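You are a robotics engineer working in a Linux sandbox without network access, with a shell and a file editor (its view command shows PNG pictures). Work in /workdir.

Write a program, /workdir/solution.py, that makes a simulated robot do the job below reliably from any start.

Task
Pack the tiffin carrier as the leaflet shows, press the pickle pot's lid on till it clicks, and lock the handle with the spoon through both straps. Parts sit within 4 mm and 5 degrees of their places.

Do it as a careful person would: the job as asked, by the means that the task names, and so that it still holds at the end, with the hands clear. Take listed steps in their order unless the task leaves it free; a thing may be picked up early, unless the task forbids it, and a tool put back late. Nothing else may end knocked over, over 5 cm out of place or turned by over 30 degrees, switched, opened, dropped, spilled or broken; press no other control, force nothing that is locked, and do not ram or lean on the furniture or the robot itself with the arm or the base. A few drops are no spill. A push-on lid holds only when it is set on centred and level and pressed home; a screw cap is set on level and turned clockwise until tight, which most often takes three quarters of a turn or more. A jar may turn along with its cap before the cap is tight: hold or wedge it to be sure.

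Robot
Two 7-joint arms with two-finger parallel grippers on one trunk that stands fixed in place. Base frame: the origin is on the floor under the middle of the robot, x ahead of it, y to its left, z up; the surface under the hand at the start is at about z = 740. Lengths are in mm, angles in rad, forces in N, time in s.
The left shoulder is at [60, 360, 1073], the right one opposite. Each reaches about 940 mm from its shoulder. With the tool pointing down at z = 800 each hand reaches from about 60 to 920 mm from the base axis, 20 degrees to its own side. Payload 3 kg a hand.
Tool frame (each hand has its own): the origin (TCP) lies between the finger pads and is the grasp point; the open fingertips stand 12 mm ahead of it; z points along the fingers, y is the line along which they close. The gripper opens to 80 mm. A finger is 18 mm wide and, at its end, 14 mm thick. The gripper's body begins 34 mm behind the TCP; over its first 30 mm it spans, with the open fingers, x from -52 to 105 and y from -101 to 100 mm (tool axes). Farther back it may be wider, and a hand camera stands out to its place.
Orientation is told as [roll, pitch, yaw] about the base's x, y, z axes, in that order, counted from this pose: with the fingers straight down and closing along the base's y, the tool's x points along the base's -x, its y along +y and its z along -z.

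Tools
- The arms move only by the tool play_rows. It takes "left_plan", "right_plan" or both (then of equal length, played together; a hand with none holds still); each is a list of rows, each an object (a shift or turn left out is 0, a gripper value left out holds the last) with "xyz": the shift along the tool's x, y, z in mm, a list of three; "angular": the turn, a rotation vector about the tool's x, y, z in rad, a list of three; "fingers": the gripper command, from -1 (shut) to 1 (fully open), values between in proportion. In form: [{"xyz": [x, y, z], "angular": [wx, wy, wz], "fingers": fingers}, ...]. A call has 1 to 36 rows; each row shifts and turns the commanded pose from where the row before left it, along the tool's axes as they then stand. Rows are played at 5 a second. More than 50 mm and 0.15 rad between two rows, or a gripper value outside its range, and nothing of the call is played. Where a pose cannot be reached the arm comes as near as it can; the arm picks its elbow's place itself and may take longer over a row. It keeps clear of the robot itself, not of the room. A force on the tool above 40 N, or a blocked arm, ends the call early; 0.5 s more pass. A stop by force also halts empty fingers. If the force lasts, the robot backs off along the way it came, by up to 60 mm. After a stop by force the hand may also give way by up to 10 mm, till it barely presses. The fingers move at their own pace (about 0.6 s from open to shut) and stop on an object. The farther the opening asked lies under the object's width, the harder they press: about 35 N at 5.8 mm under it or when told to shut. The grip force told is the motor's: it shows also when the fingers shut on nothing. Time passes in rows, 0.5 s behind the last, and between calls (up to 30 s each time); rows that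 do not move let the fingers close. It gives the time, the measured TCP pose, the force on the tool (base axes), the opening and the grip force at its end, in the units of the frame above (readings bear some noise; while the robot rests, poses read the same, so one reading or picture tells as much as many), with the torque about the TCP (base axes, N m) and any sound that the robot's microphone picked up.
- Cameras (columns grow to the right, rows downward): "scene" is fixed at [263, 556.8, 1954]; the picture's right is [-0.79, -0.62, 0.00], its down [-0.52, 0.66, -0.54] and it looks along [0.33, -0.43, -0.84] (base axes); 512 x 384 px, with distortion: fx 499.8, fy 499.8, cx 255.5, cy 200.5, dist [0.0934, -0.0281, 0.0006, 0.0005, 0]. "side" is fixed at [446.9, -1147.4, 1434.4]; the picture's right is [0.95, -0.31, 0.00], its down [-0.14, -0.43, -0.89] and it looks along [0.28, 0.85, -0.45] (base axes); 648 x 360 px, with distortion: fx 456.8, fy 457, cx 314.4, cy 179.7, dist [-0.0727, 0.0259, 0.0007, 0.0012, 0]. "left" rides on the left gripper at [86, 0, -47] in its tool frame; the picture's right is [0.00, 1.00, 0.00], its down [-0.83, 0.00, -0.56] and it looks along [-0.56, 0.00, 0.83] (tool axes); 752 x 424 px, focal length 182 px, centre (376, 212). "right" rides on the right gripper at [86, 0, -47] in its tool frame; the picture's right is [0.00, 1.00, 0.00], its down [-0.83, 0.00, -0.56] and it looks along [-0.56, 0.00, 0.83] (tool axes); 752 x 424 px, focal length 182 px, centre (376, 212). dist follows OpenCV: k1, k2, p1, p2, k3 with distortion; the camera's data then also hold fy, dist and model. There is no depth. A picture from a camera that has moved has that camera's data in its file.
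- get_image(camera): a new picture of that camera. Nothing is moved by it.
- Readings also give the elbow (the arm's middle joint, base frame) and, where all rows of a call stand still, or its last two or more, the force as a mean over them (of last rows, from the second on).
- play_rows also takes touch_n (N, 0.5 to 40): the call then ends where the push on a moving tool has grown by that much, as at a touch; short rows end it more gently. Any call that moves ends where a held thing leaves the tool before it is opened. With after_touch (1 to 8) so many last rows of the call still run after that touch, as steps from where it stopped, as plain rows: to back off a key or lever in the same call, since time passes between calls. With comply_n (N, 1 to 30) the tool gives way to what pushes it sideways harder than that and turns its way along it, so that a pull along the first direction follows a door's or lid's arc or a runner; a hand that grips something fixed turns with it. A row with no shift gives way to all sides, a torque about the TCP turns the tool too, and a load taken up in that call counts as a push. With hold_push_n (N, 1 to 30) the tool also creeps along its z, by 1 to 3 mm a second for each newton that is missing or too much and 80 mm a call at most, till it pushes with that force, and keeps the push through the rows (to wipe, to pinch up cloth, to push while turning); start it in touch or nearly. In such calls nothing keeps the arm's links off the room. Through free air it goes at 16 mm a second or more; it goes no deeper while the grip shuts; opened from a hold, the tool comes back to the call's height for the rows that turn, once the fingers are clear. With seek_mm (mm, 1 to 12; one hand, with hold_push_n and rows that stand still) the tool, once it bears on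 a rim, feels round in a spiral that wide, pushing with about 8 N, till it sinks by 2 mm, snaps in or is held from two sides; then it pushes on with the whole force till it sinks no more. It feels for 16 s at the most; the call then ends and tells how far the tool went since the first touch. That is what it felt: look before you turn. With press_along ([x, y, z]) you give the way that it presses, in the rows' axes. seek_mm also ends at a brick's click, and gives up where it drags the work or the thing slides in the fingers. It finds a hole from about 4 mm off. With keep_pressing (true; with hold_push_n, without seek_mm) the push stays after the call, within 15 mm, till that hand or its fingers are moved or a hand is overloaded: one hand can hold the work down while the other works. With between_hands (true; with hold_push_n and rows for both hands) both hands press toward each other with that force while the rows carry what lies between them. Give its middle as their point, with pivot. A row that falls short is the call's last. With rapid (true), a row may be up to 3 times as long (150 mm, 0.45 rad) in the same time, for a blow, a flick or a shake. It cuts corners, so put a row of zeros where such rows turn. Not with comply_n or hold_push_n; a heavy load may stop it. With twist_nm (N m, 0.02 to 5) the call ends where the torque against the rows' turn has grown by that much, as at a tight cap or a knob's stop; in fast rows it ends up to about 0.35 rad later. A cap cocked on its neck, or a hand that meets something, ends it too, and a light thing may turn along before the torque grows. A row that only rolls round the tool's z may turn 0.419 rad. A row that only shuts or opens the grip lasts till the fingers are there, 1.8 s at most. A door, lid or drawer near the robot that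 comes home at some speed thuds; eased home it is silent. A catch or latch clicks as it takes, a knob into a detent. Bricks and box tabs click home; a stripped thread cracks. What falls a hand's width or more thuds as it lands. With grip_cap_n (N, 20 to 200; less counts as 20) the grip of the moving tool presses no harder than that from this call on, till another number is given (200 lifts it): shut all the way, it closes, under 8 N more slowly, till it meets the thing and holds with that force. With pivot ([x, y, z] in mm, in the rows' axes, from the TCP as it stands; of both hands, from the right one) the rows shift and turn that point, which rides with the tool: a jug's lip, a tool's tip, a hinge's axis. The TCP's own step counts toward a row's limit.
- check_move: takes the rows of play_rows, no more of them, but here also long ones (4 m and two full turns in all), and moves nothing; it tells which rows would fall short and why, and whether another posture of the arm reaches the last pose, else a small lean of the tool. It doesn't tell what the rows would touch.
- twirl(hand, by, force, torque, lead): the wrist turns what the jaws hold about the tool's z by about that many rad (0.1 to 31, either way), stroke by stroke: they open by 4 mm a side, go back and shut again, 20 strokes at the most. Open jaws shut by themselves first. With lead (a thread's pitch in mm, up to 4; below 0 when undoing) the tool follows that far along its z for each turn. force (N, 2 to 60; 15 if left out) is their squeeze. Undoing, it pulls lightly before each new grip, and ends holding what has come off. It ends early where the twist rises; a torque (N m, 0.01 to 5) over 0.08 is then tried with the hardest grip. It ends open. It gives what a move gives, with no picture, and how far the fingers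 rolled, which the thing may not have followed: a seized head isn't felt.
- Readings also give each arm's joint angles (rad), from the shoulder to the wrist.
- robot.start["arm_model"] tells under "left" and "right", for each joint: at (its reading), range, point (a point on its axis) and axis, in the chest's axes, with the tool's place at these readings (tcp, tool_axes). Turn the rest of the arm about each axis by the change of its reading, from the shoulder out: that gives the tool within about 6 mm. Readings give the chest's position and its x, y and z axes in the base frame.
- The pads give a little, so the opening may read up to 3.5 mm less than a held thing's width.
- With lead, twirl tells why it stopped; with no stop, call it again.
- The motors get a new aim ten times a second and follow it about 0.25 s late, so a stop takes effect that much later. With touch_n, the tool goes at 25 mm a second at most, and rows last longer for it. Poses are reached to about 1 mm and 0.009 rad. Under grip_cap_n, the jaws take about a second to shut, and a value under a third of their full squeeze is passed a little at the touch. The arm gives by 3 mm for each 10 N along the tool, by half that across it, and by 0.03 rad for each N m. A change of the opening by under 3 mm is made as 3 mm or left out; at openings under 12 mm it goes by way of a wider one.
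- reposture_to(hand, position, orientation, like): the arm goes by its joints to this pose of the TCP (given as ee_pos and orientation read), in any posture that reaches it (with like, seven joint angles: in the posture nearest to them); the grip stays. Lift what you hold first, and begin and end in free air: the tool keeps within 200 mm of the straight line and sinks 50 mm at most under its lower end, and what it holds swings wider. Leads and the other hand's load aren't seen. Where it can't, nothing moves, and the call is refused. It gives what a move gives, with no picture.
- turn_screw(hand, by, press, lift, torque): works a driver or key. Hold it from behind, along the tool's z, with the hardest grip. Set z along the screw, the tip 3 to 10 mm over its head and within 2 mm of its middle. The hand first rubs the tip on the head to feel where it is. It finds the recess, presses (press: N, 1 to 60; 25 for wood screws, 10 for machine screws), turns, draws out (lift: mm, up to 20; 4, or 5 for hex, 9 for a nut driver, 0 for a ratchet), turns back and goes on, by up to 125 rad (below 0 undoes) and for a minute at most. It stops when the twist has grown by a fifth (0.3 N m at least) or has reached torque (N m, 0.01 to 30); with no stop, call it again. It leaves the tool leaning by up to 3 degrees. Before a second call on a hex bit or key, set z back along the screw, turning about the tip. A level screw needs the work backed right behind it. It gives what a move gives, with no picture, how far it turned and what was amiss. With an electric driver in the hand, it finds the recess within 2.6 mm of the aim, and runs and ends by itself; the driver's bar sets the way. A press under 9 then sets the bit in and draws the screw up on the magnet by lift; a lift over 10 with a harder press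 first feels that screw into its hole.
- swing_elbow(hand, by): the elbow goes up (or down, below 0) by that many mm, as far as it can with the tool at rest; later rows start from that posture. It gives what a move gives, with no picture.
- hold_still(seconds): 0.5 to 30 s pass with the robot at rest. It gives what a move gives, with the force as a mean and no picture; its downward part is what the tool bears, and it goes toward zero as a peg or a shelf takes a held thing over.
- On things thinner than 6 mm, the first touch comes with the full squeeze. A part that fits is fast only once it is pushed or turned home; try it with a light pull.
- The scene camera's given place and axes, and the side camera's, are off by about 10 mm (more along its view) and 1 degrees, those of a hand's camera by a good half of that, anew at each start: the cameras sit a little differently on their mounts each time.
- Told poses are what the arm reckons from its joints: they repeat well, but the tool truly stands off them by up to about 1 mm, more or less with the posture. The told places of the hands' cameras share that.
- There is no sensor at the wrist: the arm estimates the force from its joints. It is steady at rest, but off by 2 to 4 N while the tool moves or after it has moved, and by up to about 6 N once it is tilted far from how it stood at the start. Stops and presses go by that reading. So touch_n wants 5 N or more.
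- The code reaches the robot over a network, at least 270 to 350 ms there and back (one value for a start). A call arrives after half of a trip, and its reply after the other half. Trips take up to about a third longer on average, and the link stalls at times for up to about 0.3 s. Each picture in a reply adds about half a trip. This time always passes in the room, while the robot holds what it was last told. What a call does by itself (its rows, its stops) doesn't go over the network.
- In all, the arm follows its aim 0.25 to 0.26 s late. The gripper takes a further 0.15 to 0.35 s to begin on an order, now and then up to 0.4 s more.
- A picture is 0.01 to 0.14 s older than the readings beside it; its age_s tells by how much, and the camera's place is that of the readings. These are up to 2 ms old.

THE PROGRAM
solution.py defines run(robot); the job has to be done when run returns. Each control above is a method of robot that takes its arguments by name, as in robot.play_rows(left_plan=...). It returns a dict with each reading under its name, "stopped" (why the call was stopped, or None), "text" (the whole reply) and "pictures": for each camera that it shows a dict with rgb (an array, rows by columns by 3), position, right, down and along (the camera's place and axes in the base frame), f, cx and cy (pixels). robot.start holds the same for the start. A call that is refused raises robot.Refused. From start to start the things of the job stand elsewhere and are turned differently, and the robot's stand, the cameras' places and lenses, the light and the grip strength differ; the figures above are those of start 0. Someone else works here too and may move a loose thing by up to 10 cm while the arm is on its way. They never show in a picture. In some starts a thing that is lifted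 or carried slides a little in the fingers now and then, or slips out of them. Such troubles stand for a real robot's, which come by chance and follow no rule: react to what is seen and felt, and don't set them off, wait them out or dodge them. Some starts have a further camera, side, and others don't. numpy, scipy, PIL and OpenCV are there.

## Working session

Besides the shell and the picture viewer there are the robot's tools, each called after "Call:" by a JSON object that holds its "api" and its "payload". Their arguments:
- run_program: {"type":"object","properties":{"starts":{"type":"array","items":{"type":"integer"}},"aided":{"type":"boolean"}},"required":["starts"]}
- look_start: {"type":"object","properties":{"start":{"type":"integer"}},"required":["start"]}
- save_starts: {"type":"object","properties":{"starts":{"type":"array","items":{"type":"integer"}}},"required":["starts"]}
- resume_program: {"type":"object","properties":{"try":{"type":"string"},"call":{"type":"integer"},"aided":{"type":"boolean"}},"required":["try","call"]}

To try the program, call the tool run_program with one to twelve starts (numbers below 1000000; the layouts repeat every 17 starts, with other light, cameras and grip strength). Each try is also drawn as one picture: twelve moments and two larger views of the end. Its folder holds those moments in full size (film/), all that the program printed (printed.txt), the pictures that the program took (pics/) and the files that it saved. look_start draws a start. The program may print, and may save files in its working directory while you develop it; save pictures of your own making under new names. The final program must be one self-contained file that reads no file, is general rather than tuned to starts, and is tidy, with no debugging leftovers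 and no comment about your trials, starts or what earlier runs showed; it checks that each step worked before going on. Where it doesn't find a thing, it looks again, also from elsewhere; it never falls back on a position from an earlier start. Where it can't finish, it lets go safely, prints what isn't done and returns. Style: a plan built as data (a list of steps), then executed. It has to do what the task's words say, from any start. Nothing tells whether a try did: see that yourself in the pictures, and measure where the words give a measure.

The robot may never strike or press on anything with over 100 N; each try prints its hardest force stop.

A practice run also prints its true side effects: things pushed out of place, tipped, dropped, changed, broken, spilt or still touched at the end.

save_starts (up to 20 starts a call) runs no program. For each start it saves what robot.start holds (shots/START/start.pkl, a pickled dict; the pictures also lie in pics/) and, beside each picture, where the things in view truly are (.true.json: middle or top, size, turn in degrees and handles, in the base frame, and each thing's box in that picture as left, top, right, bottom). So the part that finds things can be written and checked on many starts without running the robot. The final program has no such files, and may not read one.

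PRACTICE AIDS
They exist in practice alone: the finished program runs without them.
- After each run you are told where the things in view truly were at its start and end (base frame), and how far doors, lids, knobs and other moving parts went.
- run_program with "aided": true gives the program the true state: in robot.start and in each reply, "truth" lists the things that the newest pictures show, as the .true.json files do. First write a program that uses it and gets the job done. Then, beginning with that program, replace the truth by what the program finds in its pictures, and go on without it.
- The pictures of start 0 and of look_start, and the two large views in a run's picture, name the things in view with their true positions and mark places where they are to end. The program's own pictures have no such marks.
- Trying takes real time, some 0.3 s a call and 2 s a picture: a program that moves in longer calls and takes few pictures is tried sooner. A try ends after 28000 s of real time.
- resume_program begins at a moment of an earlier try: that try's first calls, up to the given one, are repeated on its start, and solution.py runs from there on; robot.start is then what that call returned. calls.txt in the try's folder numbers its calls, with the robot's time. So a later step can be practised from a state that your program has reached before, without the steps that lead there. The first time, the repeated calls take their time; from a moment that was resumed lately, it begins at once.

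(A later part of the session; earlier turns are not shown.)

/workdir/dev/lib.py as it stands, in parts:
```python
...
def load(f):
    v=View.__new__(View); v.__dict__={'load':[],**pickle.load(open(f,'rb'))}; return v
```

```bash
cd /workdir; cat src/25_calibration.py; cat dev/trace.py dev/build.py dev/ed.py dev/summ.py dev/show.py; ls dev runs | head -150
```

```text
# ---------------------------------------------------------------- hand cameras

def finger_edges(opening):
    """Edges of the fingers' bright side faces, in the tool's frame."""
    white = dict(contrast=1, layer="grey", spacing=1.0)
    result = []
    for side in (-1, 1):
        def at(x, y, z):
            return x, side * (opening / 2 + y), z
        result += [line(at(9, 9.42, -3), at(9, 9.42, 8.5), -side * Y, **white),
                   line(at(9, 14.51, -3), at(9, 14.51, 8.5), side * Y, **white),
                   line(at(9, 10.8, 10.43), at(9, 13, 10.43), Z, weight=2, **white),
                   line(at(10.5, 15.64, -7), at(10.5, 24.27, -20), side * Y, **white),
                   line(at(10.5, 25.5, -23), at(10.5, 25.5, -28), side * Y, **white),
                   line(at(10.5, 15, -30.14), at(10.5, 25, -30.14), -Z, **white)]
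    return result


def features(view):
    grey = cv2.createCLAHE(2.0, (6, 4)).apply(cv2.cvtColor(view.rgb, cv2.COLOR_RGB2GRAY))
    free = 255 - 255 * cv2.dilate(view.cover(), np.ones((45, 45), np.uint8))
    sift = cv2.SIFT_create(2500, contrastThreshold=0.02, enable_precise_upscale=True)
    marks, looks = sift.detectAndCompute(grey, free)
    if looks is None:
        return np.zeros((0, 2)), np.zeros(0), np.zeros((0, 128), np.float32)
    return (np.array([mark.pt for mark in marks]), np.array([mark.size for mark in marks]),
            np.sqrt(looks / looks.sum(1, keepdims=True)))


def matched_rays(views):
    """Pairs of rays to one spot of the room: view numbers, both rays and a weight."""
    found = [features(view) for view in views]
    pairs = []
    for i, j in itertools.combinations(range(len(views)), 2):
        (uv_i, size_i, look_i), (uv_j, size_j, look_j) = found[i], found[j]
        if norm(views[i].eye - views[j].eye) < 40 or min(len(uv_i), len(uv_j)) < 2:
            continue
        alike = look_i @ look_j.T
        rows, partner = np.arange(len(uv_i)), alike.argmax(1)
        mutual = alike.argmax(0)[partner] == rows
        second, first = np.sort(np.partition(alike, -2, axis=1)[:, -2:], axis=1).T
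        ray_i, ray_j = views[i].rays(uv_i), views[j].rays(uv_j[partner])
        off_plane = np.sum(np.cross(unit(views[j].eye - views[i].eye), unit(ray_i) @ views[i].camera[:3, :3].T)
                           * (unit(ray_j) @ views[j].camera[:3, :3].T), 1)
        good = mutual & (1 - first < 0.64 * (1 - second)) & (np.abs(off_plane) < 0.06)
        weight = 1 / np.maximum(1, np.maximum(size_i, size_j[partner]) / 3)
        pairs.append(np.column_stack([rows * 0 + i, rows * 0 + j, ray_i, ray_j, weight])[good])
    return np.vstack(pairs) if pairs else np.zeros((0, 9))


def ray_misses(views, pairs, mount):
    """By how many pixels matched rays miss each other with the camera on this mount."""
    cameras = np.array([view.tool @ mount for view in views])
    one, other = cameras[pairs[:, 0].astype(int)], cameras[pairs[:, 1].astype(int)]
    a = np.einsum("nij,nj->ni", one[:, :3, :3], pairs[:, 2:5])
    b = np.einsum("nij,nj->ni", other[:, :3, :3], pairs[:, 5:8])
    base = other[:, :3, 3] - one[:, :3, 3]
    slope_a = np.einsum("nji,nj->ni", one[:, :3, :2], np.cross(b, base))
    slope_b = np.einsum("nji,nj->ni", other[:, :3, :2], np.cross(base, a))
    miss = np.sum(np.cross(base, a) * b, 1) / np.hypot(norm(slope_a), norm(slope_b))
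    return miss * views[0].focal * pairs[:, 8]


def calibrate_mount(views):
    """Where the camera really sits on the hand, from views of the room and of the own fingers.

    Returns None if the views disagree.
    """
    pairs = matched_rays(views)
    if len(pairs) < 60:
        return None
    scale = np.array([1, 1, 1, 0.01, 0.01, 0.01])

    def mount(x):
        return nudged(NOMINAL_MOUNT, x * scale)

    def finger_misses(x, points, pixels, normals, weights):
        local = carry(inverse(mount(x)), points)
        uv = local[:, :2] / local[:, 2:] * views[0].focal + views[0].centre
        return weights * np.sum((uv - pixels) * normals, 1)

    x = np.zeros(6)
    for slack in (3, 1, 0.3):
        x = least_squares(lambda x: ray_misses(views, pairs, mount(x)), x, loss="cauchy", f_scale=slack).x
    for reach in (5, 3, 1.5):
        hits = []
        for view in views:
            view.camera = view.tool @ mount(x)
            for edges in finger_edges(view.opening):
                seen, uv, normal, trust = find_edges(view, edges.at(view.tool), reach, faint=12)
                hits.append((edges.points[seen], uv, normal, 0.4 * edges.weight * trust))
        hits = [np.concatenate(column) for column in zip(*hits)]
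        x = least_squares(lambda x: np.r_[ray_misses(views, pairs, mount(x)), finger_misses(x, *hits)],
                          x, loss="cauchy", f_scale=0.15 * reach).x
    for view in views:
        view.camera = view.tool @ mount(x)
    agreed = np.mean(np.abs(ray_misses(views, pairs, mount(x))) < 1) > 0.4
    return mount(x) if agreed and norm(x[:3]) < 35 else None


# ---- development tracing (never part of the final file)
import pickle, sys, time, base64
np.set_printoptions(precision=2,suppress=True,linewidth=200)
LOG=open('log.txt','w'); CALLS=[0]; TRUE={}; NOW=[0]; PK=[None]; META={}; STATE=None; UPTO=99
NAMES={'tiffin frame':FRAME,'chicken rice tin':RICE,'curry tin':CURRY,'salad tin':SALAD,'pickle pot':POT,'pickle pot lid':POT_LID,'tiffin lid':LID,'tiffin handle':HANDLE,'tiffin spoon':SPOON,'leaflet':LEAFLET}
BYNAME={p.name:p for p in NAMES.values()}
def log(*a): print(f'[{CALLS[0]} {NOW[0]:.0f}s]',*a,file=LOG,flush=True)
def sp(P): return f"{P[:3,3].round(1)} y{np.degrees(yaw_of(P)):.1f} t{np.degrees(tilt_of(P)):.1f}"
def sd(A,B):
    d=inverse(A)@B; return f"{d[:3,3].round(1)} {np.degrees(rotation_vector(d)).round(1)}"
def tr(part):
    t=TRUE.get([n for n,p in NAMES.items() if p is part][0])
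    return f"TRUE {[int(x) for x in t['centre']]} z{t['foot_top_z'][0]:.0f} y{t['yaw']:.0f} t{t['tilt']}" if t else ''
def take_truth(r):
    t=r.get('truth')
    if isinstance(t,dict): t=t.get('things',[])
    for k in t or []:
        o=TRUE.get(k['name']); pk=PK[0]
        if o and (norm(np.subtract(o['centre'],k['centre']))>2.5 or abs(o['tilt']-k['tilt'])>1) and not (pk and pk.load and pk.load.part is NAMES.get(k['name'])):
            log('   MOVED',k['name'],o['centre'],k['centre'],'yaw',o['yaw'],k['yaw'],'tilt',k['tilt'])
        TRUE[k['name']]=k
robot_model={n:[[-2.86234, 2.86234], [-1.72788, 1.72788], [-2.86234, 2.86234], [0.10472, 3.03687], [-2.86234, 2.86234], [-0.57596, 3.12414], [-3.64774, 2.07694]] for n in('left','right')}
def spy(robot):
    def note(r):
        CALLS[0]+=1; NOW[0]=r.get('time_s',NOW[0]); take_truth(r)
        if r.get('heard'): log('   HEARD',r['heard'])
        if r.get('stopped'): log('   STOP',r['stopped'][:70],r['left_ee_pos'],r['right_ee_pos'])
        return r
    class R:
        start=robot.start; Refused=robot.Refused
        def get_image(s,**k): return note(robot.get_image(**k))
        def play_rows(s,**k):
            r=note(robot.play_rows(**k))
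            for n in('left','right'):
                j=r[n+'_joint angles']; m=robot_model[n]
                if n+'_plan' in k and min(min(a-lo,hi-a) for a,(lo,hi) in zip(j,m))<.15: log('   LIMIT',n,j)
            return r
        def reposture_to(s,**k):
            r=note(robot.reposture_to(**k)); log('   REPOSTURE',k['hand'],[a for a in PK[0].arms if a.name==k['hand']][0].reading[k['hand']+'_joint angles'],r[k['hand']+'_joint angles'],r[k['hand']+'_ee_pos'],r[k['hand']+'_orientation']); return r
    take_truth(robot.start); return R()
_look=Arm.look
def look(self):
    v=_look(self); v.call=CALLS[0]; pk=PK[0]
    META[v.call]=dict(arm=self.name,mount=self.mount,opening=v.opening,load=(pk.load.part.name,pk.load.grip,pk.load.arm.name) if pk.load else None,
                      places={p.name:P for p,P in pk.layout.places.items()},packed=[p.name for p in pk.layout.packed],truth=dict(TRUE))
    return v
Arm.look=look
_play=Arm.play
def play(self,poses,*a,**k):
    want=poses[-1]; s=_play(self,poses,*a,**k)
    if s=='fell short': log('   SHORT',self.name,'want',sp(want),'is',sp(self.tool),'spare',self.spare_reach(want),self.wrist_turn(want),self.reading[self.name+'_joint angles'],[l[:300] for l in self.reading['text'].split('\n') if not l.startswith(('time','left','right','chest'))])
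    return s
Arm.play=play
_fit=fit_pose; FITS=[]
def fit_pose(outline,views,guess,play,*a):
    f=_fit(outline,views,guess,play,*a); fr=sys._getframe(1); who=fr.f_code.co_name
    if who not in('fit','detect'):
        part=fr.f_locals.get('base') or fr.f_locals.get('part')
        if who=='confirms': 
            if f.share<.7: log('     confirms',f'{f.share:.2f}/{f.count}')
        else: log('  ',who,getattr(outline,'__name__','').replace('_outline',''),'d',sd(guess,f.place),f'{f.share:.2f}/{f.count}',sp(f.place),tr(part) if isinstance(part,Part) else '')
        FITS.append((CALLS[0],who,[v.call for v in views],guess,f.place,play))
    return f
_held=held_pose
def held_pose(part,view,before):
    f=_held(part,view,before); pk=PK[0]
    log('   held',sd(before,f.place),f'{f.share:.2f}/{f.count} disp{displacement(part,f.place,before):.1f} o{view.opening} at',sp(view.tool@before),tr(part)); return f
_detect=detect
def detect(part,outline,chart,height,*a):
    f=_detect(part,outline,chart,height,*a); log(' detect',part.name,f and f'{sp(f.place)} {f.share:.2f}/{f.count}',tr(part)); return f
_take=Packer.take
def take(self,m):
    log('TAKE',m.part.name,m.arm.name,'lean',-np.degrees(np.arcsin(m.grip[2,0])).round(),f'cost {m.cost:.1f} to',sp(m.target)); return _take(self,m)
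Packer.take=take
def _tinit(self,*a): Exception.__init__(self,*a); log('TROUBLE',*a)
Trouble.__init__=_tinit
def checkpoint(pk,n):
    L=pk.layout
    st=dict(call=CALLS[0],step=n,arms=[{k:v for k,v in a.__dict__.items() if k not in('robot','reading')} for a in pk.arms],TRUE=TRUE,
            L=dict(table=L.table,places={p.name:P for p,P in L.places.items()},packed=[p.name for p in L.packed],fixtures=[f.__dict__ for f in L.fixtures],worktop=L.worktop))
    pickle.dump(st,open(f'state_{n}.st','wb'))
def run(robot):
    robot=spy(robot); first=0
    if STATE:
        st=pickle.loads(base64.b64decode(STATE)); pk=Packer.__new__(Packer); pk.arms=[]; pk.load=None; pk.astray=[]
        for d in st['arms']:
            a=Arm.__new__(Arm); a.__dict__.update(d); a.robot=robot; a.reading=robot.start; pk.arms.append(a)
        d=st['L']; pk.layout=Layout(d['table'],{BYNAME[n]:P for n,P in d['places'].items()},tuple(BYNAME[n] for n in d['packed']),[Solid(**f) for f in d['fixtures']],d['worktop'])
        CALLS[0]=st['call']; TRUE.update(st['TRUE']); first=st['step']
    else: pk=Packer(robot)
    PK[0]=pk
    try:
        for n,step in list(enumerate(PLAN))[first:UPTO]:
            log('=====',n,step.words); t=time.process_time()
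            if not pk.carry_out(step):
                pk.give_up(); print('Not done:',step.words); log('GAVE UP'); return
            for a in pk.arms[:1]: a.play([a.aim])
            checkpoint(pk,n+1)
        log('DONE'); print('done')
    finally:
        pickle.dump(dict(META=META,FITS=FITS,mounts={a.name:a.mount for a in pk.arms}),open('meta.pk','wb'))
import glob,sys,base64,pickle
# build.py [extra files...]  -> solution.py
s=''.join(open(f).read() for f in sorted(glob.glob('/workdir/src/*.py')))
for f in sys.argv[1:]:
    if f.endswith('.st'):
        b=open(f,'rb').read(); s+='\nSTATE=%r\n'%base64.b64encode(b); print('resume at call',pickle.loads(b)['call'])
    elif '=' in f: s+='\n'+f+'\n'
    else: s+='\n'+open(f).read()
compile(s,'solution.py','exec')
open('/workdir/solution.py','w').write(s.rstrip('\n')+'\n')
def ed(f,*pairs):
    f=f if f.startswith(('dev/','/')) else __import__('glob').glob(f'/workdir/src/{f}*')[0]; s=open(f).read()
    for a,b in zip(pairs[::2],pairs[1::2]):
        if isinstance(a,tuple):
            i=s.index(a[0]); j=s.index(a[1],i+1) if a[1] else len(s); s=s[:i]+b+s[j:]
        else:
            assert s.count(a)==1,(s.count(a),a); s=s.replace(a,b)
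    open(f,'w').write(s)
import sys,re,glob
for d in sys.argv[1:]:
    try: L=open(d+'/log.txt').read().split('\n')
    except: continue
    lo={}
    for l in L:
        m=re.match(r'\[\d+ \d+s\] +(take|held|gauge|locate|watch|thread|lock|press|detect) .*? (\d\.\d\d)/(\d+)',l)
        if m: lo[m.group(1)]=min(lo.get(m.group(1),1),float(m.group(2)))
    print('##',d.split('/')[1],L[-2][:40],' '.join(f'{k}{v:.2f}' for k,v in lo.items()))
    for l in L:
        if any(k in l for k in('TROUBLE','SHORT','left the tool','GAVE','REPOSTURE')) or ('MOVED' in l and '-m' in sys.argv): print('  ',l[:190]) if 'ended early (stopped' not in l else 0
exec(open('/workdir/dev/lib.py').read())
def draw(v,edges,k=2,box=None,col=(0,255,0)):
    x0,y0,x1,y1=box or (0,0,752,424)
    im=cv2.resize(v.rgb[y0:y1,x0:x1,::-1],None,fx=k,fy=k,interpolation=cv2.INTER_CUBIC)
    for e in edges:
        uv=v.project(e.points); uv=uv[np.isfinite(uv).all(1)]
        for q in uv:
            q=((q-(x0,y0)+.5)*k-.5).round().astype(int)
            if 0<=q[0]<im.shape[1]-1 and 0<=q[1]<im.shape[0]-1: im[q[1]:q[1]+1+(k>3),q[0]:q[0]+1+(k>3)]=col
    return np.ascontiguousarray(im[::-1,::-1])
def ol(outline,v,P): return [e.at(P) for e in outline(carry(inverse(P),v.eye))]
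def G(run,n): return load(glob.glob(f'/workdir/runs/{run}*/{n:02d}_*.pkl')[0])
import re
def views_of(run):
    """(number, tag, part name, view) for a run of x2"""
    txt=open(f'/workdir/runs/{run}/log.txt').read()
    marks=[(int(m.group(2)),m.group(1)) for m in re.finditer(r'===== (.*?) (?:left|right) lean .*\[(\d+)\]',txt)]
    out=[]
    for f in glob.glob(f'/workdir/runs/{run}/[0-9]*_*.pkl'):
        n,tag=f.split('/')[-1][:-4].split('_'); n=int(n)
        out.append((n,tag,[p for k,p in marks if k<n][-1],f))
    return sorted(out)
def frame_truth(run):
    txt=open(f'/workdir/runs/{run}/log.txt').read()
    m=re.search(r'base .*TRUE c\[(.*?), (.*?), 837.0\] z.*yaw(.*?) tilt',txt)
    return upright((float(m.group(1)),float(m.group(2)),740),rad(float(m.group(3))))
def around(v,p,w,h):
    c=v.project(np.asarray(p,float)).round().astype(int); x0=int(np.clip(c[0]-w//2,0,752-w)); y0=int(np.clip(c[1]-h//2,0,424-h))
    return (x0,y0,x0+w,y0+h)
BYNAME={p.name:p for p in [FRAME,LEAFLET]+CONTENTS}
class Run:
    def __init__(s,name):
        s.dir=glob.glob(f'/workdir/runs/{name}*')[0]; d=pickle.load(open(s.dir+'/meta.pk','rb')); s.meta=d['META']; s.fits=d['FITS']; s.mounts=d['mounts']
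        fs=sorted((f[:-5] for f in glob.glob(s.dir+'/pics/*.json') if '000_' not in f and 'true' not in f),key=lambda f:int(f.split('/')[-1].split('_')[0])); s.files=dict(zip(sorted(s.meta)[::-1],fs[::-1]))
    def view(s,call):
        m=s.meta[call]; f=s.files[call]
        pic=json.load(open(f+'.json')); pic['rgb']=cv2.imread(f+'.png')[:,:,::-1]
        v=View(pic,s.mounts[m['arm']],m['opening']); v.call=call; v.meta=m; return v
    def fit(s,call,who=None): return [f for f in s.fits if f[0]==call and who in(None,f[1])][0]
dev:
ba.py
base.py
build.py
cal006.pkl
chk.py
crop.py
det_test.py
ed.py
fing.py
fing2.py
fing3.py
fit_test.py
lay.py
leaf_test.py
lib.py
m1.py
m2.py
m3.py
m4.py
meas.py
mont.py
obs_test.py
plan_test.py
show.py
summ.py
trace.py
x1.py
x2.py
x3.py
x_common.py

runs:
002_start0
003_start0
004_start7
005_start7
006_start0
006_start3
006_start6
006_start7
007_start7
008_start7
009_start0
010_start0
011_start0
012_start0
013_start0
014_start1
014_start2
014_start3
014_start4
014_start5
014_start6
014_start7
014_start8
015_start0
016_start0
016_start1
016_start2
017_start2
018_start0
018_start1
018_start3
018_start4
018_start5
018_start6
018_start7
018_start8
019_start10
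019_start11
019_start12
019_start13
019_start14
019_start15
019_start16
019_start19
019_start5
019_start6
019_start8
019_start9
```

```bash
cd /workdir; cat dev/lib.py; python3 -c "
import pickle,glob
f=sorted(glob.glob('shots/*/start.pkl'))[0]; s=pickle.load(open(f,'rb')); print(f, s.keys()); print(s['arm_model'])
"; ls runs/019_start15 runs/019_start15/film | head -40; grep -n -E "STOP|TROUBLE|TAKE|MOVED|LIMIT" runs/019_start15/log.txt | cut -c1-220 | head -50
```

```text
import glob,pickle,sys,time,json
for _f in sorted(glob.glob('/workdir/src/*.py')):
    exec(compile(open(_f).read(),_f,'exec'))
np.set_printoptions(precision=3,suppress=True,linewidth=200)
def mount_of(x): return nudged(NOMINAL_MOUNT,np.r_[x[:3],np.array(x[3:6])/100])
def rect(v,T,xr,yr,k,gamma=0.7,grid=10):
    A,B=np.meshgrid(np.arange(*xr,1/k),np.arange(yr[1],yr[0],-1/k))
    uv=v.project(carry(T,np.stack([A,B,0*A],-1)))
    im=sample(v.rgb,uv)[:,:,::-1]
    im=np.ascontiguousarray((255*(im/255.)**gamma).astype(np.uint8))
    if grid:
        for x in np.arange(np.ceil(xr[0]/grid)*grid,xr[1],grid):
            c=int(round((x-xr[0])*k)); im[::6,c]=(0,255,0) if x else (0,0,255); cv2.putText(im,'%g'%x,(c+1,10),0,0.33,(0,255,255),1)
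        for y in np.arange(np.ceil(yr[0]/grid)*grid,yr[1],grid):
            c=min(int(round((yr[1]-y)*k)),im.shape[0]-1); im[c,::6]=(0,255,0) if y else (0,0,255); cv2.putText(im,'%g'%y,(0,c-1),0,0.33,(0,255,255),1)
    return im
def tile(ims,cols,out='/workdir/view/a.png'):
    h=max(i.shape[0] for i in ims); w=max(i.shape[1] for i in ims); rows=(len(ims)+cols-1)//cols
    M=np.zeros((rows*h,cols*w,3),np.uint8)
    for k,i in enumerate(ims): M[k//cols*h:k//cols*h+i.shape[0],k%cols*w:k%cols*w+i.shape[1]]=i
    cv2.imwrite(out,M)
def load(f):
    v=View.__new__(View); v.__dict__={'load':[],**pickle.load(open(f,'rb'))}; return v
shots/0/start.pkl dict_keys(['stopped', 'text', 'time_s', 'left_ee_pos', 'left_orientation', 'left_wrist_force', 'left_torque', 'left_opening', 'left_grasp_force', 'left_joint angles', 'left_elbow', 'right_ee_pos', 'right_orientation', 'right_wrist_force', 'right_torque', 'right_opening', 'right_grasp_force', 'right_joint angles', 'right_elbow', 'chest position', 'chest axes', 'pictures', 'arm_model'])
{'left': {'at': [0.10193, -0.24347, 0.10123, 2.48989, 0.03159, 0.89466, 0.18082], 'range': [[-2.86234, 2.86234], [-1.72788, 1.72788], [-2.86234, 2.86234], [0.10472, 3.03687], [-2.86234, 2.86234], [-0.57596, 3.12414], [-3.64774, 2.07694]], 'point': [[60.0, 360.0, 0.0], [60.0, 360.0, 0.0], [-15.8, 367.8, 306.7], [62.6, 351.4, 326.5], [407.5, 285.8, 150.3], [407.5, 285.8, 150.3], [494.0, 269.9, 43.3]], 'axis': [[0.0, 0.0, -1.0], [0.1018, 0.9948, 0.0], [0.2397, -0.0245, -0.9705], [0.1988, 0.9797, 0.0243], [-0.767, 0.1401, 0.6262], [0.1794, 0.9838, -0.0003], [0.0005, 0.0003, 1.0]], 'slides': [False, False, False, False, False, False, False], 'tcp': [494.0, 269.9, -56.7], 'tool_axes': [[-1.0, -0.0005, 0.0005], [-0.0005, 1.0, -0.0003], [-0.0005, -0.0003, -1.0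]]}, 'right': {'at': [0.15551, 0.20822, 0.08273, 1.7359, -0.01815, 1.19695, 0.24312], 'range': [[-2.86234, 2.86234], [-1.72788, 1.72788], [-2.86234, 2.86234], [0.10472, 3.03687], [-2.86234, 2.86234], [-0.57596, 3.12414], [-3.64774, 2.07694]], 'point': [[60.0, -360.0, 0.0], [60.0, -360.0, 0.0], [124.5, -349.9, 309.2], [203.0, -330.7, 292.2], [579.6, -238.8, 229.2], [579.6, -238.8, 229.2], [665.1, -217.6, 122.3]], 'axis': [[0.0, 0.0, 1.0], [-0.1549, 0.9879, 0.0], [0.2042, 0.032, 0.9784], [-0.2343, 0.972, 0.0171], [0.904, 0.2243, -0.364], [-0.2407, 0.9706, 0.0002], [0.0012, 0.0005, -1.0]], 'slides': [False, False, False, False, False, False, False], 'tcp': [665.3, -217.5, 22.3], 'tool_axes': [[-1.0, 0.0001, -0.0012], [0.0001, 1.0, 0.0005], [0.0012, 0.0005, -1.0]]}}
runs/019_start15:
calls.txt
film
film.png
log.txt
meta.pk
pics
printed.txt
solution.py
state_1.st
state_10.st
state_11.st
state_12.st
state_2.st
state_3.st
state_4.st
state_5.st
state_6.st
state_7.st
state_8.st
state_9.st

runs/019_start15/film:
00_0s.png
01_27s.png
02_96s.png
03_121s.png
04_177s.png
05_223s.png
06_312s.png
07_389s.png
08_537s.png
09_667s.png
10_868s.png
11_960s.png
13:[27 79s] TAKE frame left lean -0.0 cost 3.0 to [724.2 164.4 740. ] y90.0 t0.0
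19:[43 115s]    STOP stopped in row 11 (left hand): the force on the tool changed by as muc [725.0, 224.4, 914.8] [419.5, -450.1, 1077.9]
22:[50 122s] TAKE rice tin left lean -0.0 cost 0.2 to [724.5 164.9 744. ] y89.9 t0.0
39:[80 170s]    STOP stopped in row 13 (left hand): the force on the tool changed by as muc [668.7, 165.1, 793.8] [419.5, -450.1, 1077.9]
42:[87 178s] TAKE curry tin left lean -0.0 cost 0.8 to [724.2 164.8 790. ] y89.1 t0.0
59:[117 221s]    STOP stopped in row 12 (left hand): the force on the tool changed by as muc [669.0, 165.8, 841.2] [419.5, -450.1, 1077.9]
62:[124 230s] TAKE salad tin left lean -0.0 cost 0.1 to [724.3 164.9 836. ] y-60.9 t0.0
78:[152 272s]    STOP stopped in row 15 (left hand): the force on the tool changed by as muc [772.9, 192.3, 886.9] [419.5, -450.1, 1077.9]
81:[159 280s] TAKE pickle pot left lean -0.0 cost 2.5 to [725.  164.9 846. ] y-50.6 t0.0
87:[171 300s]    STOP stopped in row 17 (left hand): the held thing left the tool; the comma [795.6, 272.9, 919.5] [419.3, -450.2, 1078.0]
88:[171 300s] TROUBLE a move ended early (stopped in row 17 (left hand): the held thing left the tool; the commanded pose is now the measured one)
90:[183 317s] TAKE pickle pot left lean -0.0 cost 2.5 to [725.  164.9 846. ] y-50.6 t0.0
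93:[189 327s]    STOP stopped in row 9 (left hand): the arm was blocked (forearm on somethin [802.9, 311.3, 776.9] [419.3, -450.1, 1078.0]
94:[189 327s] TROUBLE the pickle pot could not be reached
96:[198 341s] TAKE pickle pot left lean -0.0 cost 2.5 to [725.  164.9 846. ] y-50.6 t0.0
99:[204 351s]    STOP stopped in row 9 (left hand): the arm was blocked (forearm on somethin [802.2, 311.6, 776.7] [419.3, -450.1, 1078.0]
100:[204 351s] TROUBLE the pickle pot could not be reached
102:[213 366s] TAKE pickle pot left lean -0.0 cost 2.5 to [725.  164.9 846. ] y-50.6 t0.0
107:[224 381s] TROUBLE the pickle pot has slid in the fingers
109:[229 389s]    STOP stopped in row 12 (left hand): the force on the tool changed by as muc [800.1, 311.6, 775.3] [419.7, -450.3, 1077.9]
111:[237 399s] TAKE pickle pot left lean -0.0 cost 2.6 to [725.  164.9 846. ] y-50.6 t0.0
115:[245 409s]    STOP stopped in row 1 (left hand): the arm was blocked; the commanded pose  [801.5, 311.5, 775.3] [419.6, -450.1, 1078.0]
117:[248 412s] TROUBLE the pickle pot has slid in the fingers
119:[253 421s]    STOP stopped in row 12 (left hand): the force on the tool changed by as muc [799.8, 310.6, 774.9] [419.7, -450.2, 1077.9]
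121:[261 430s] TAKE pickle pot left lean -0.0 cost 2.6 to [725.  164.9 846. ] y-50.6 t0.0
124:[267 440s]    STOP stopped in row 9 (left hand): the arm was blocked (forearm on somethin [796.7, 310.1, 772.3] [419.5, -450.2, 1078.0]
125:[267 440s] TROUBLE the pickle pot could not be reached
127:[276 454s] TAKE pickle pot left lean -0.0 cost 2.6 to [725.  164.9 846. ] y-50.6 t0.0
132:[287 469s] TROUBLE the pickle pot has slid in the fingers
134:[292 478s]    STOP stopped in row 12 (left hand): the force on the tool changed by as muc [796.8, 309.9, 770.1] [419.9, -450.1, 1077.9]
136:[300 487s] TAKE pickle pot left lean -0.0 cost 2.6 to [725.  164.9 846. ] y-50.6 t0.0
152:[328 528s]    STOP stopped in row 14 (left hand): the force on the tool changed by as muc [729.1, 169.7, 875.4] [419.9, -450.1, 1077.9]
155:[335 536s] TAKE pot lid left lean -0.0 cost 2.5 to [725.  164.9 867.5] y-50.6 t0.0
170:[361 575s]    STOP stopped in row 14 (left hand): the force on the tool changed by as muc [727.3, 171.2, 879.9] [419.9, -450.1, 1077.9]
175:[378 596s]    STOP stopped in row 10 (left hand): the force on the tool changed by as muc [727.1, 171.8, 890.5] [419.9, -450.1, 1077.9]
179:[386 608s] TAKE tiffin lid left lean -0.0 cost 0.0 to [725.  164.9 882. ] y-50.6 t0.0
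186:[399 628s] TROUBLE the frame is not where it was
188:[404 638s]    STOP stopped in row 11 (left hand): the force on the tool changed by as muc [620.8, -97.6, 764.7] [419.7, -450.2, 1077.9]
191:[419 660s] TAKE tiffin lid left lean -0.0 cost 0.1 to [728.2 171.2 882. ] y-58.0 t0.0
196:[431 684s]    STOP stopped in row 5 (left hand): the held thing left the tool; the comman [636.1, -21.6, 822.1] [419.7, -449.7, 1078.0]
197:[431 684s] TROUBLE a move ended early (stopped in row 5 (left hand): the held thing left the tool; the commanded pose is now the measured one)
199:[444 706s] TAKE tiffin lid left lean -0.0 cost 0.1 to [728.2 171.2 882. ] y-58.0 t0.0
213:[469 750s]    STOP stopped in row 13 (left hand): the force on the tool changed by as muc [727.0, 170.4, 907.9] [419.4, -449.4, 1079.1]
216:[476 758s] TAKE handle right lean -12.0 cost 11.2 to [684.2 -55.6 740. ] y0.0 t0.0
222:[492 786s]    STOP stopped in row 10 (right hand): the force on the tool changed by as mu [418.9, 449.6, 1078.7] [682.7, -55.1, 777.9]
224:[498 791s] TAKE handle left lean -0.0 cost 0.7 to [727.  170.7 910. ] y-97.5 t0.0
237:[521 833s]    STOP stopped in row 14 (left hand): the force on the tool changed by as muc [727.0, 170.2, 949.0] [420.2, -449.6, 1079.2]
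240:[528 841s] TAKE spoon right lean 15.0 cost 9.7 to [726. 159. 917.] y-98.0 t0.0
```

```bash
cd /workdir; grep -n -E "STOP|TROUBLE|TAKE|MOVED|LIMIT|SHORT" runs/019_start8/log.txt | cut -c1-260 | head -40; head -c 1500 runs/019_start8/calls.txt; ls runs/019_start8/pics | head; cat dev/plan_test.py
```

```text
13:[27 82s] TAKE frame left lean -0.0 cost 3.0 to [649.1  83.5 740. ] y70.0 t0.0
19:[43 131s]    STOP stopped in row 10 (left hand): the force on the tool changed by as muc [671.2, 140.7, 915.5] [422.0, -450.5, 1078.6]
22:[50 138s] TAKE rice tin left lean -0.0 cost 0.2 to [649.8  83.5 744. ] y69.7 t0.0
39:[80 183s]    STOP stopped in row 12 (left hand): the force on the tool changed by as muc [597.8, 104.9, 794.2] [422.0, -450.5, 1078.6]
42:[87 191s] TAKE curry tin right lean -36.0 cost 17.7 to [ 779.1 -136.5  740. ] y100.0 t0.0
48:[103 222s]    STOP stopped in row 9 (right hand): the force on the tool changed by as muc [421.8, 452.0, 1080.1] [724.6, -142.9, 789.4]
50:[109 227s] TAKE curry tin right lean -0.0 cost 0.0 to [649.8  83.7 790. ] y69.0 t0.0
67:[139 272s]    STOP stopped in row 12 (right hand): the force on the tool changed by as mu [421.8, 452.1, 1080.1] [597.7, 104.5, 839.3]
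70:[146 280s] TAKE salad tin left lean -36.0 cost 21.1 to [689.1 313.5 740. ] y-130.0 t0.0
75:[159 304s]    MOVED tiffin frame [650.0, 84.0, 837.0] [646.0, 76.0, 837.0] yaw -111.0 -111.0 tilt 0
76:[159 304s]    MOVED chicken rice tin [650.0, 85.0, 770.0] [646.0, 77.0, 770.0] yaw -6.0 -6.0 tilt 0
77:[159 304s]    MOVED curry tin [650.0, 85.0, 816.0] [646.0, 77.0, 816.0] yaw -119.0 -119.0 tilt 0
78:[159 304s]    STOP stopped in row 11 (left hand): the arm was blocked (forearm on somethi [870.6, 290.6, 809.5] [420.5, -449.8, 1079.2]
79:[159 304s] TROUBLE a move ended early (stopped in row 11 (left hand): the arm was blocked (forearm on something outside); the commanded pose is now the measured one)
80:[166 313s]    SHORT left want [776.  290.6 990. ] y174.5 t165.8 is [863.2 291.2 989.8] y79.9 t145.5 spare 19.96301226731873 (np.float64(2.220446049250313e-16), np.float64(2.0769999999999995)) [0.209, 1.232, 0.091, 0.389, -0.686, 1.553, -1.487] ['stops so fa
81:[166 313s] TROUBLE a move ended early (fell short)
82:[170 318s]    SHORT left want [776.  290.6 990. ] y174.5 t165.8 is [857.6 290.2 989.3] y82.8 t145.7 spare 19.963012267318845 (np.float64(2.220446049250313e-16), np.float64(2.0769999999999995)) [0.218, 1.208, 0.058, 0.431, -0.651, 1.564, -1.438] ['stops so f
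83:[170 318s] TROUBLE a move ended early (fell short)
84:[174 322s]    SHORT left want [776.  290.6 990. ] y174.5 t165.8 is [851.8 291.1 989.4] y85.9 t146.9 spare 19.963012267318845 (np.float64(2.220446049250313e-16), np.float64(2.0769999999999995)) [0.262, 1.185, -0.12, 0.464, -0.463, 1.562, -1.415] ['stops so f
85:[174 322s] TROUBLE a move ended early (fell short)
86:[178 326s]    SHORT left want [776.  290.6 990. ] y174.5 t165.8 is [845.1 291.8 990.8] y89.6 t147.5 spare 19.963012267318845 (np.float64(2.220446049250313e-16), np.float64(2.0769999999999995)) [0.265, 1.176, -0.14, 0.469, -0.429, 1.592, -1.368] ['stops so f
87:[178 326s] TROUBLE a move ended early (fell short)
88:[182 330s]    SHORT left want [776.  290.6 990. ] y174.5 t165.8 is [837.7 292.7 989.4] y93.6 t148.6 spare 19.96301226731873 (np.float64(2.220446049250313e-16), np.float64(2.0769999999999995)) [0.274, 1.189, -0.188, 0.443, -0.361, 1.634, -1.325] ['stops so f
89:[182 330s] TROUBLE a move ended early (fell short)
90:[186 334s]    SHORT left want [776.  290.6 990. ] y174.5 t165.8 is [829.2 293.4 990. ] y98.2 t149.4 spare 19.963012267318845 (np.float64(2.220446049250313e-16), np.float64(2.0769999999999995)) [0.314, 1.157, -0.316, 0.508, -0.227, 1.637, -1.272] ['stops so 
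91:[186 334s] TROUBLE a move ended early (fell short)
92:[190 340s]    SHORT left want [776.  290.6 990. ] y174.5 t165.8 is [823.  293.7 989. ] y101.6 t150.3 spare 19.963012267318845 (np.float64(2.220446049250313e-16), np.float64(2.0769999999999995)) [0.337, 1.141, -0.384, 0.543, -0.147, 1.648, -1.232] ['stops so
93:[190 340s] TROUBLE a move ended early (fell short)
94:[194 344s]    SHORT left want [776.  290.6 990. ] y174.5 t165.8 is [818.1 294.5 989.7] y105.4 t151.0 spare 19.96301226731896 (np.float64(2.220446049250313e-16), np.float64(2.0769999999999995)) [0.326, 1.175, -0.412, 0.476, -0.096, 1.703, -1.189] ['stops so 
95:[194 344s] TROUBLE a move ended early (fell short)
96:[198 349s]    SHORT left want [776.  290.6 990. ] y174.5 t165.8 is [811.8 294.9 989.9] y109.6 t152.3 spare 19.963012267319073 (np.float64(2.220446049250313e-16), np.float64(2.0769999999999995)) [0.326, 1.169, -0.436, 0.478, -0.044, 1.731, -1.131] ['stops so
97:[198 349s] TROUBLE a move ended early (fell short)
1 2.7 s play_rows
2 5.5 s play_rows
3 5.8 s get_image
4 9.4 s play_rows
5 9.7 s get_image
6 12.7 s play_rows
7 13.0 s get_image
8 15.9 s play_rows
9 16.2 s get_image
10 19.2 s play_rows
11 19.5 s get_image
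12 24.1 s play_rows
13 24.4 s get_image
14 30.0 s play_rows
15 33.1 s play_rows
16 33.5 s get_image
17 37.0 s play_rows
18 37.3 s get_image
19 40.3 s play_rows
20 40.6 s get_image
21 43.5 s play_rows
22 43.8 s get_image
23 47.0 s play_rows
24 47.3 s get_image
25 51.1 s play_rows
26 51.4 s get_image
27 82.5 s play_rows
28 104.1 s play_rows
29 106.4 s play_rows
30 110.4 s play_rows
31 110.7 s get_image
32 113.3 s play_rows
33 113.6 s get_image
34 116.5 s play_rows
35 116.8 s get_image
36 118.5 s play_rows
37 119.5 s play_rows
38 121.1 s play_rows
39 121.4 s get_image
40 125.2 s play_rows
41 125.5 s get_image
42 127.9 s play_rows
43 130.8 s play_rows
44 132.2 s play_rows
45 133.2 s play_rows
46 134.6 s play_rows
47 134.9 s get_image
48 136.4 s play_rows
49 136.8 s get_image
50 138.0 s play_rows
51 139.5 s play_rows
52 141.5 s play_rows
53 141.8 s get_image
54 143.6 s play_rows
55 143.8 s get_image
56 146.8 s play_rows
57 147.1 s get_image
58 148.7 s play_rows
59 149.7 s play_rows
60 151.3 s play_rows
61 151.6 s get_image
62 158.1 s play_rows
63 158.4 s get_image
64 160.2 s play_rows
65 160.5 s get_image
66 161.7 s play_rows
67 162.0 s get_image
68 163.9 s play_rows
69 164.2 s get_image
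70 166.0 s play_rows
71 166.3 s get_image
72 168.3 s play_rows
73 168.6 s get_image
74 170.6000_left.json
000_left.png
000_right.json
000_right.png
000_scene.json
000_scene.png
000_side.json
000_side.png
004_left.json
004_left.png
exec(open('/workdir/dev/lib.py').read())
NAMES={'tiffin frame':FRAME,'chicken rice tin':RICE,'curry tin':CURRY,'salad tin':SALAD,'pickle pot':POT,'pickle pot lid':POT_LID,'tiffin lid':LID,'tiffin handle':HANDLE,'tiffin spoon':SPOON}
LEAF={1:(971,36,-10),2:(982,116,-9),3:(977,287,-11),4:(981,63,-7),5:(958,-69,7),6:(963,-2,7),7:(918,-119,-12),8:(1031,-7,-3)}
class Fake:
    def __init__(s,n): s.start=pickle.load(open(f'/workdir/shots/{n}/start.pkl','rb'))
def truth(n):
    T={}
    for f in glob.glob(f'/workdir/shots/{n}/pics/*.true.json'):
        for t in json.load(open(f))['things']: T[t['name']]=t
    return T
def layout_of(T,n=None):
    places={p:upright((*T[k]['centre'][:2],740+20.5*(p is SPOON)),rad(T[k]['yaw'])) for k,p in NAMES.items()}
    r=T['spoon rest']; L=Layout(740.,places,(),[SPOON_REST.at(upright((*r['centre'][:2],740),rad(r['yaw'])))])
    L.worktop=cv2.convexHull(np.vstack([s.underside() for s in L.solids()])[:,:2].astype(np.float32))[:,0]
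    if n in LEAF: L.places[LEAFLET]=upright((*LEAF[n][:2],740),rad(LEAF[n][2]))
    return L
if __name__=='__main__':
  for n in map(int,sys.argv[1:]):
    rb=Fake(n); arms=[Arm(rb,'left'),Arm(rb,'right')]; L=layout_of(truth(n),n); t=time.time()
    m=L.frame_move(arms); t=time.time()-t
    f=L.places[FRAME]; s=f'{n} {t:.0f}s {f[0,3]:.0f},{f[1,3]:.0f}'
    lean=lambda g:-round(np.degrees(np.arcsin(g[2,0])))
    if m: L=L.moved(FRAME,m.target); f=m.target; s+=f' -> {f[0,3]:.0f},{f[1,3]:.0f},{np.degrees(yaw_of(f))%180:.0f} {m.arm.name[0]}{lean(m.grip)} {m.cost:.0f}'
    for p in CONTENTS:
        if p is SPOON: s+=f' | lock {L.locking_cost(arms):.0f}'
        for k in range(2):
            tr=L.next_transfer(arms,p)
            if not tr: s+=f' | {p.name} NONE'; break
            d=L.in_frame(p,tr.target)
            s+=f' | {p.name.split()[0][:4] if p is not POT_LID else "plid"} {tr.arm.name[0]}{lean(tr.grip)} {tr.cost:.0f}'+('' if d else ' RELAY')
            if d: break
            L=L.moved(p,tr.target)
        L=L.packing(p)
    print(s,flush=True)
```

```bash
cd /workdir; python3 -c "
import cv2,numpy as np
a=cv2.imread('start0/pics/000_scene.png'); b=cv2.imread('start0/pics/000_side.png')
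a=cv2.resize(a,None,fx=2,fy=2,interpolation=cv2.INTER_CUBIC); b=cv2.resize(b,None,fx=1.58,fy=1.58,interpolation=cv2.INTER_CUBIC)
w=max(a.shape[1],b.shape[1]); M=np.zeros((a.shape[0]+b.shape[0],w,3),np.uint8); M[:a.shape[0],:a.shape[1]]=a; M[a.shape[0]:,:b.shape[1]]=b; cv2.imwrite('view/a.png',M)"
```

```text
(no output)
```

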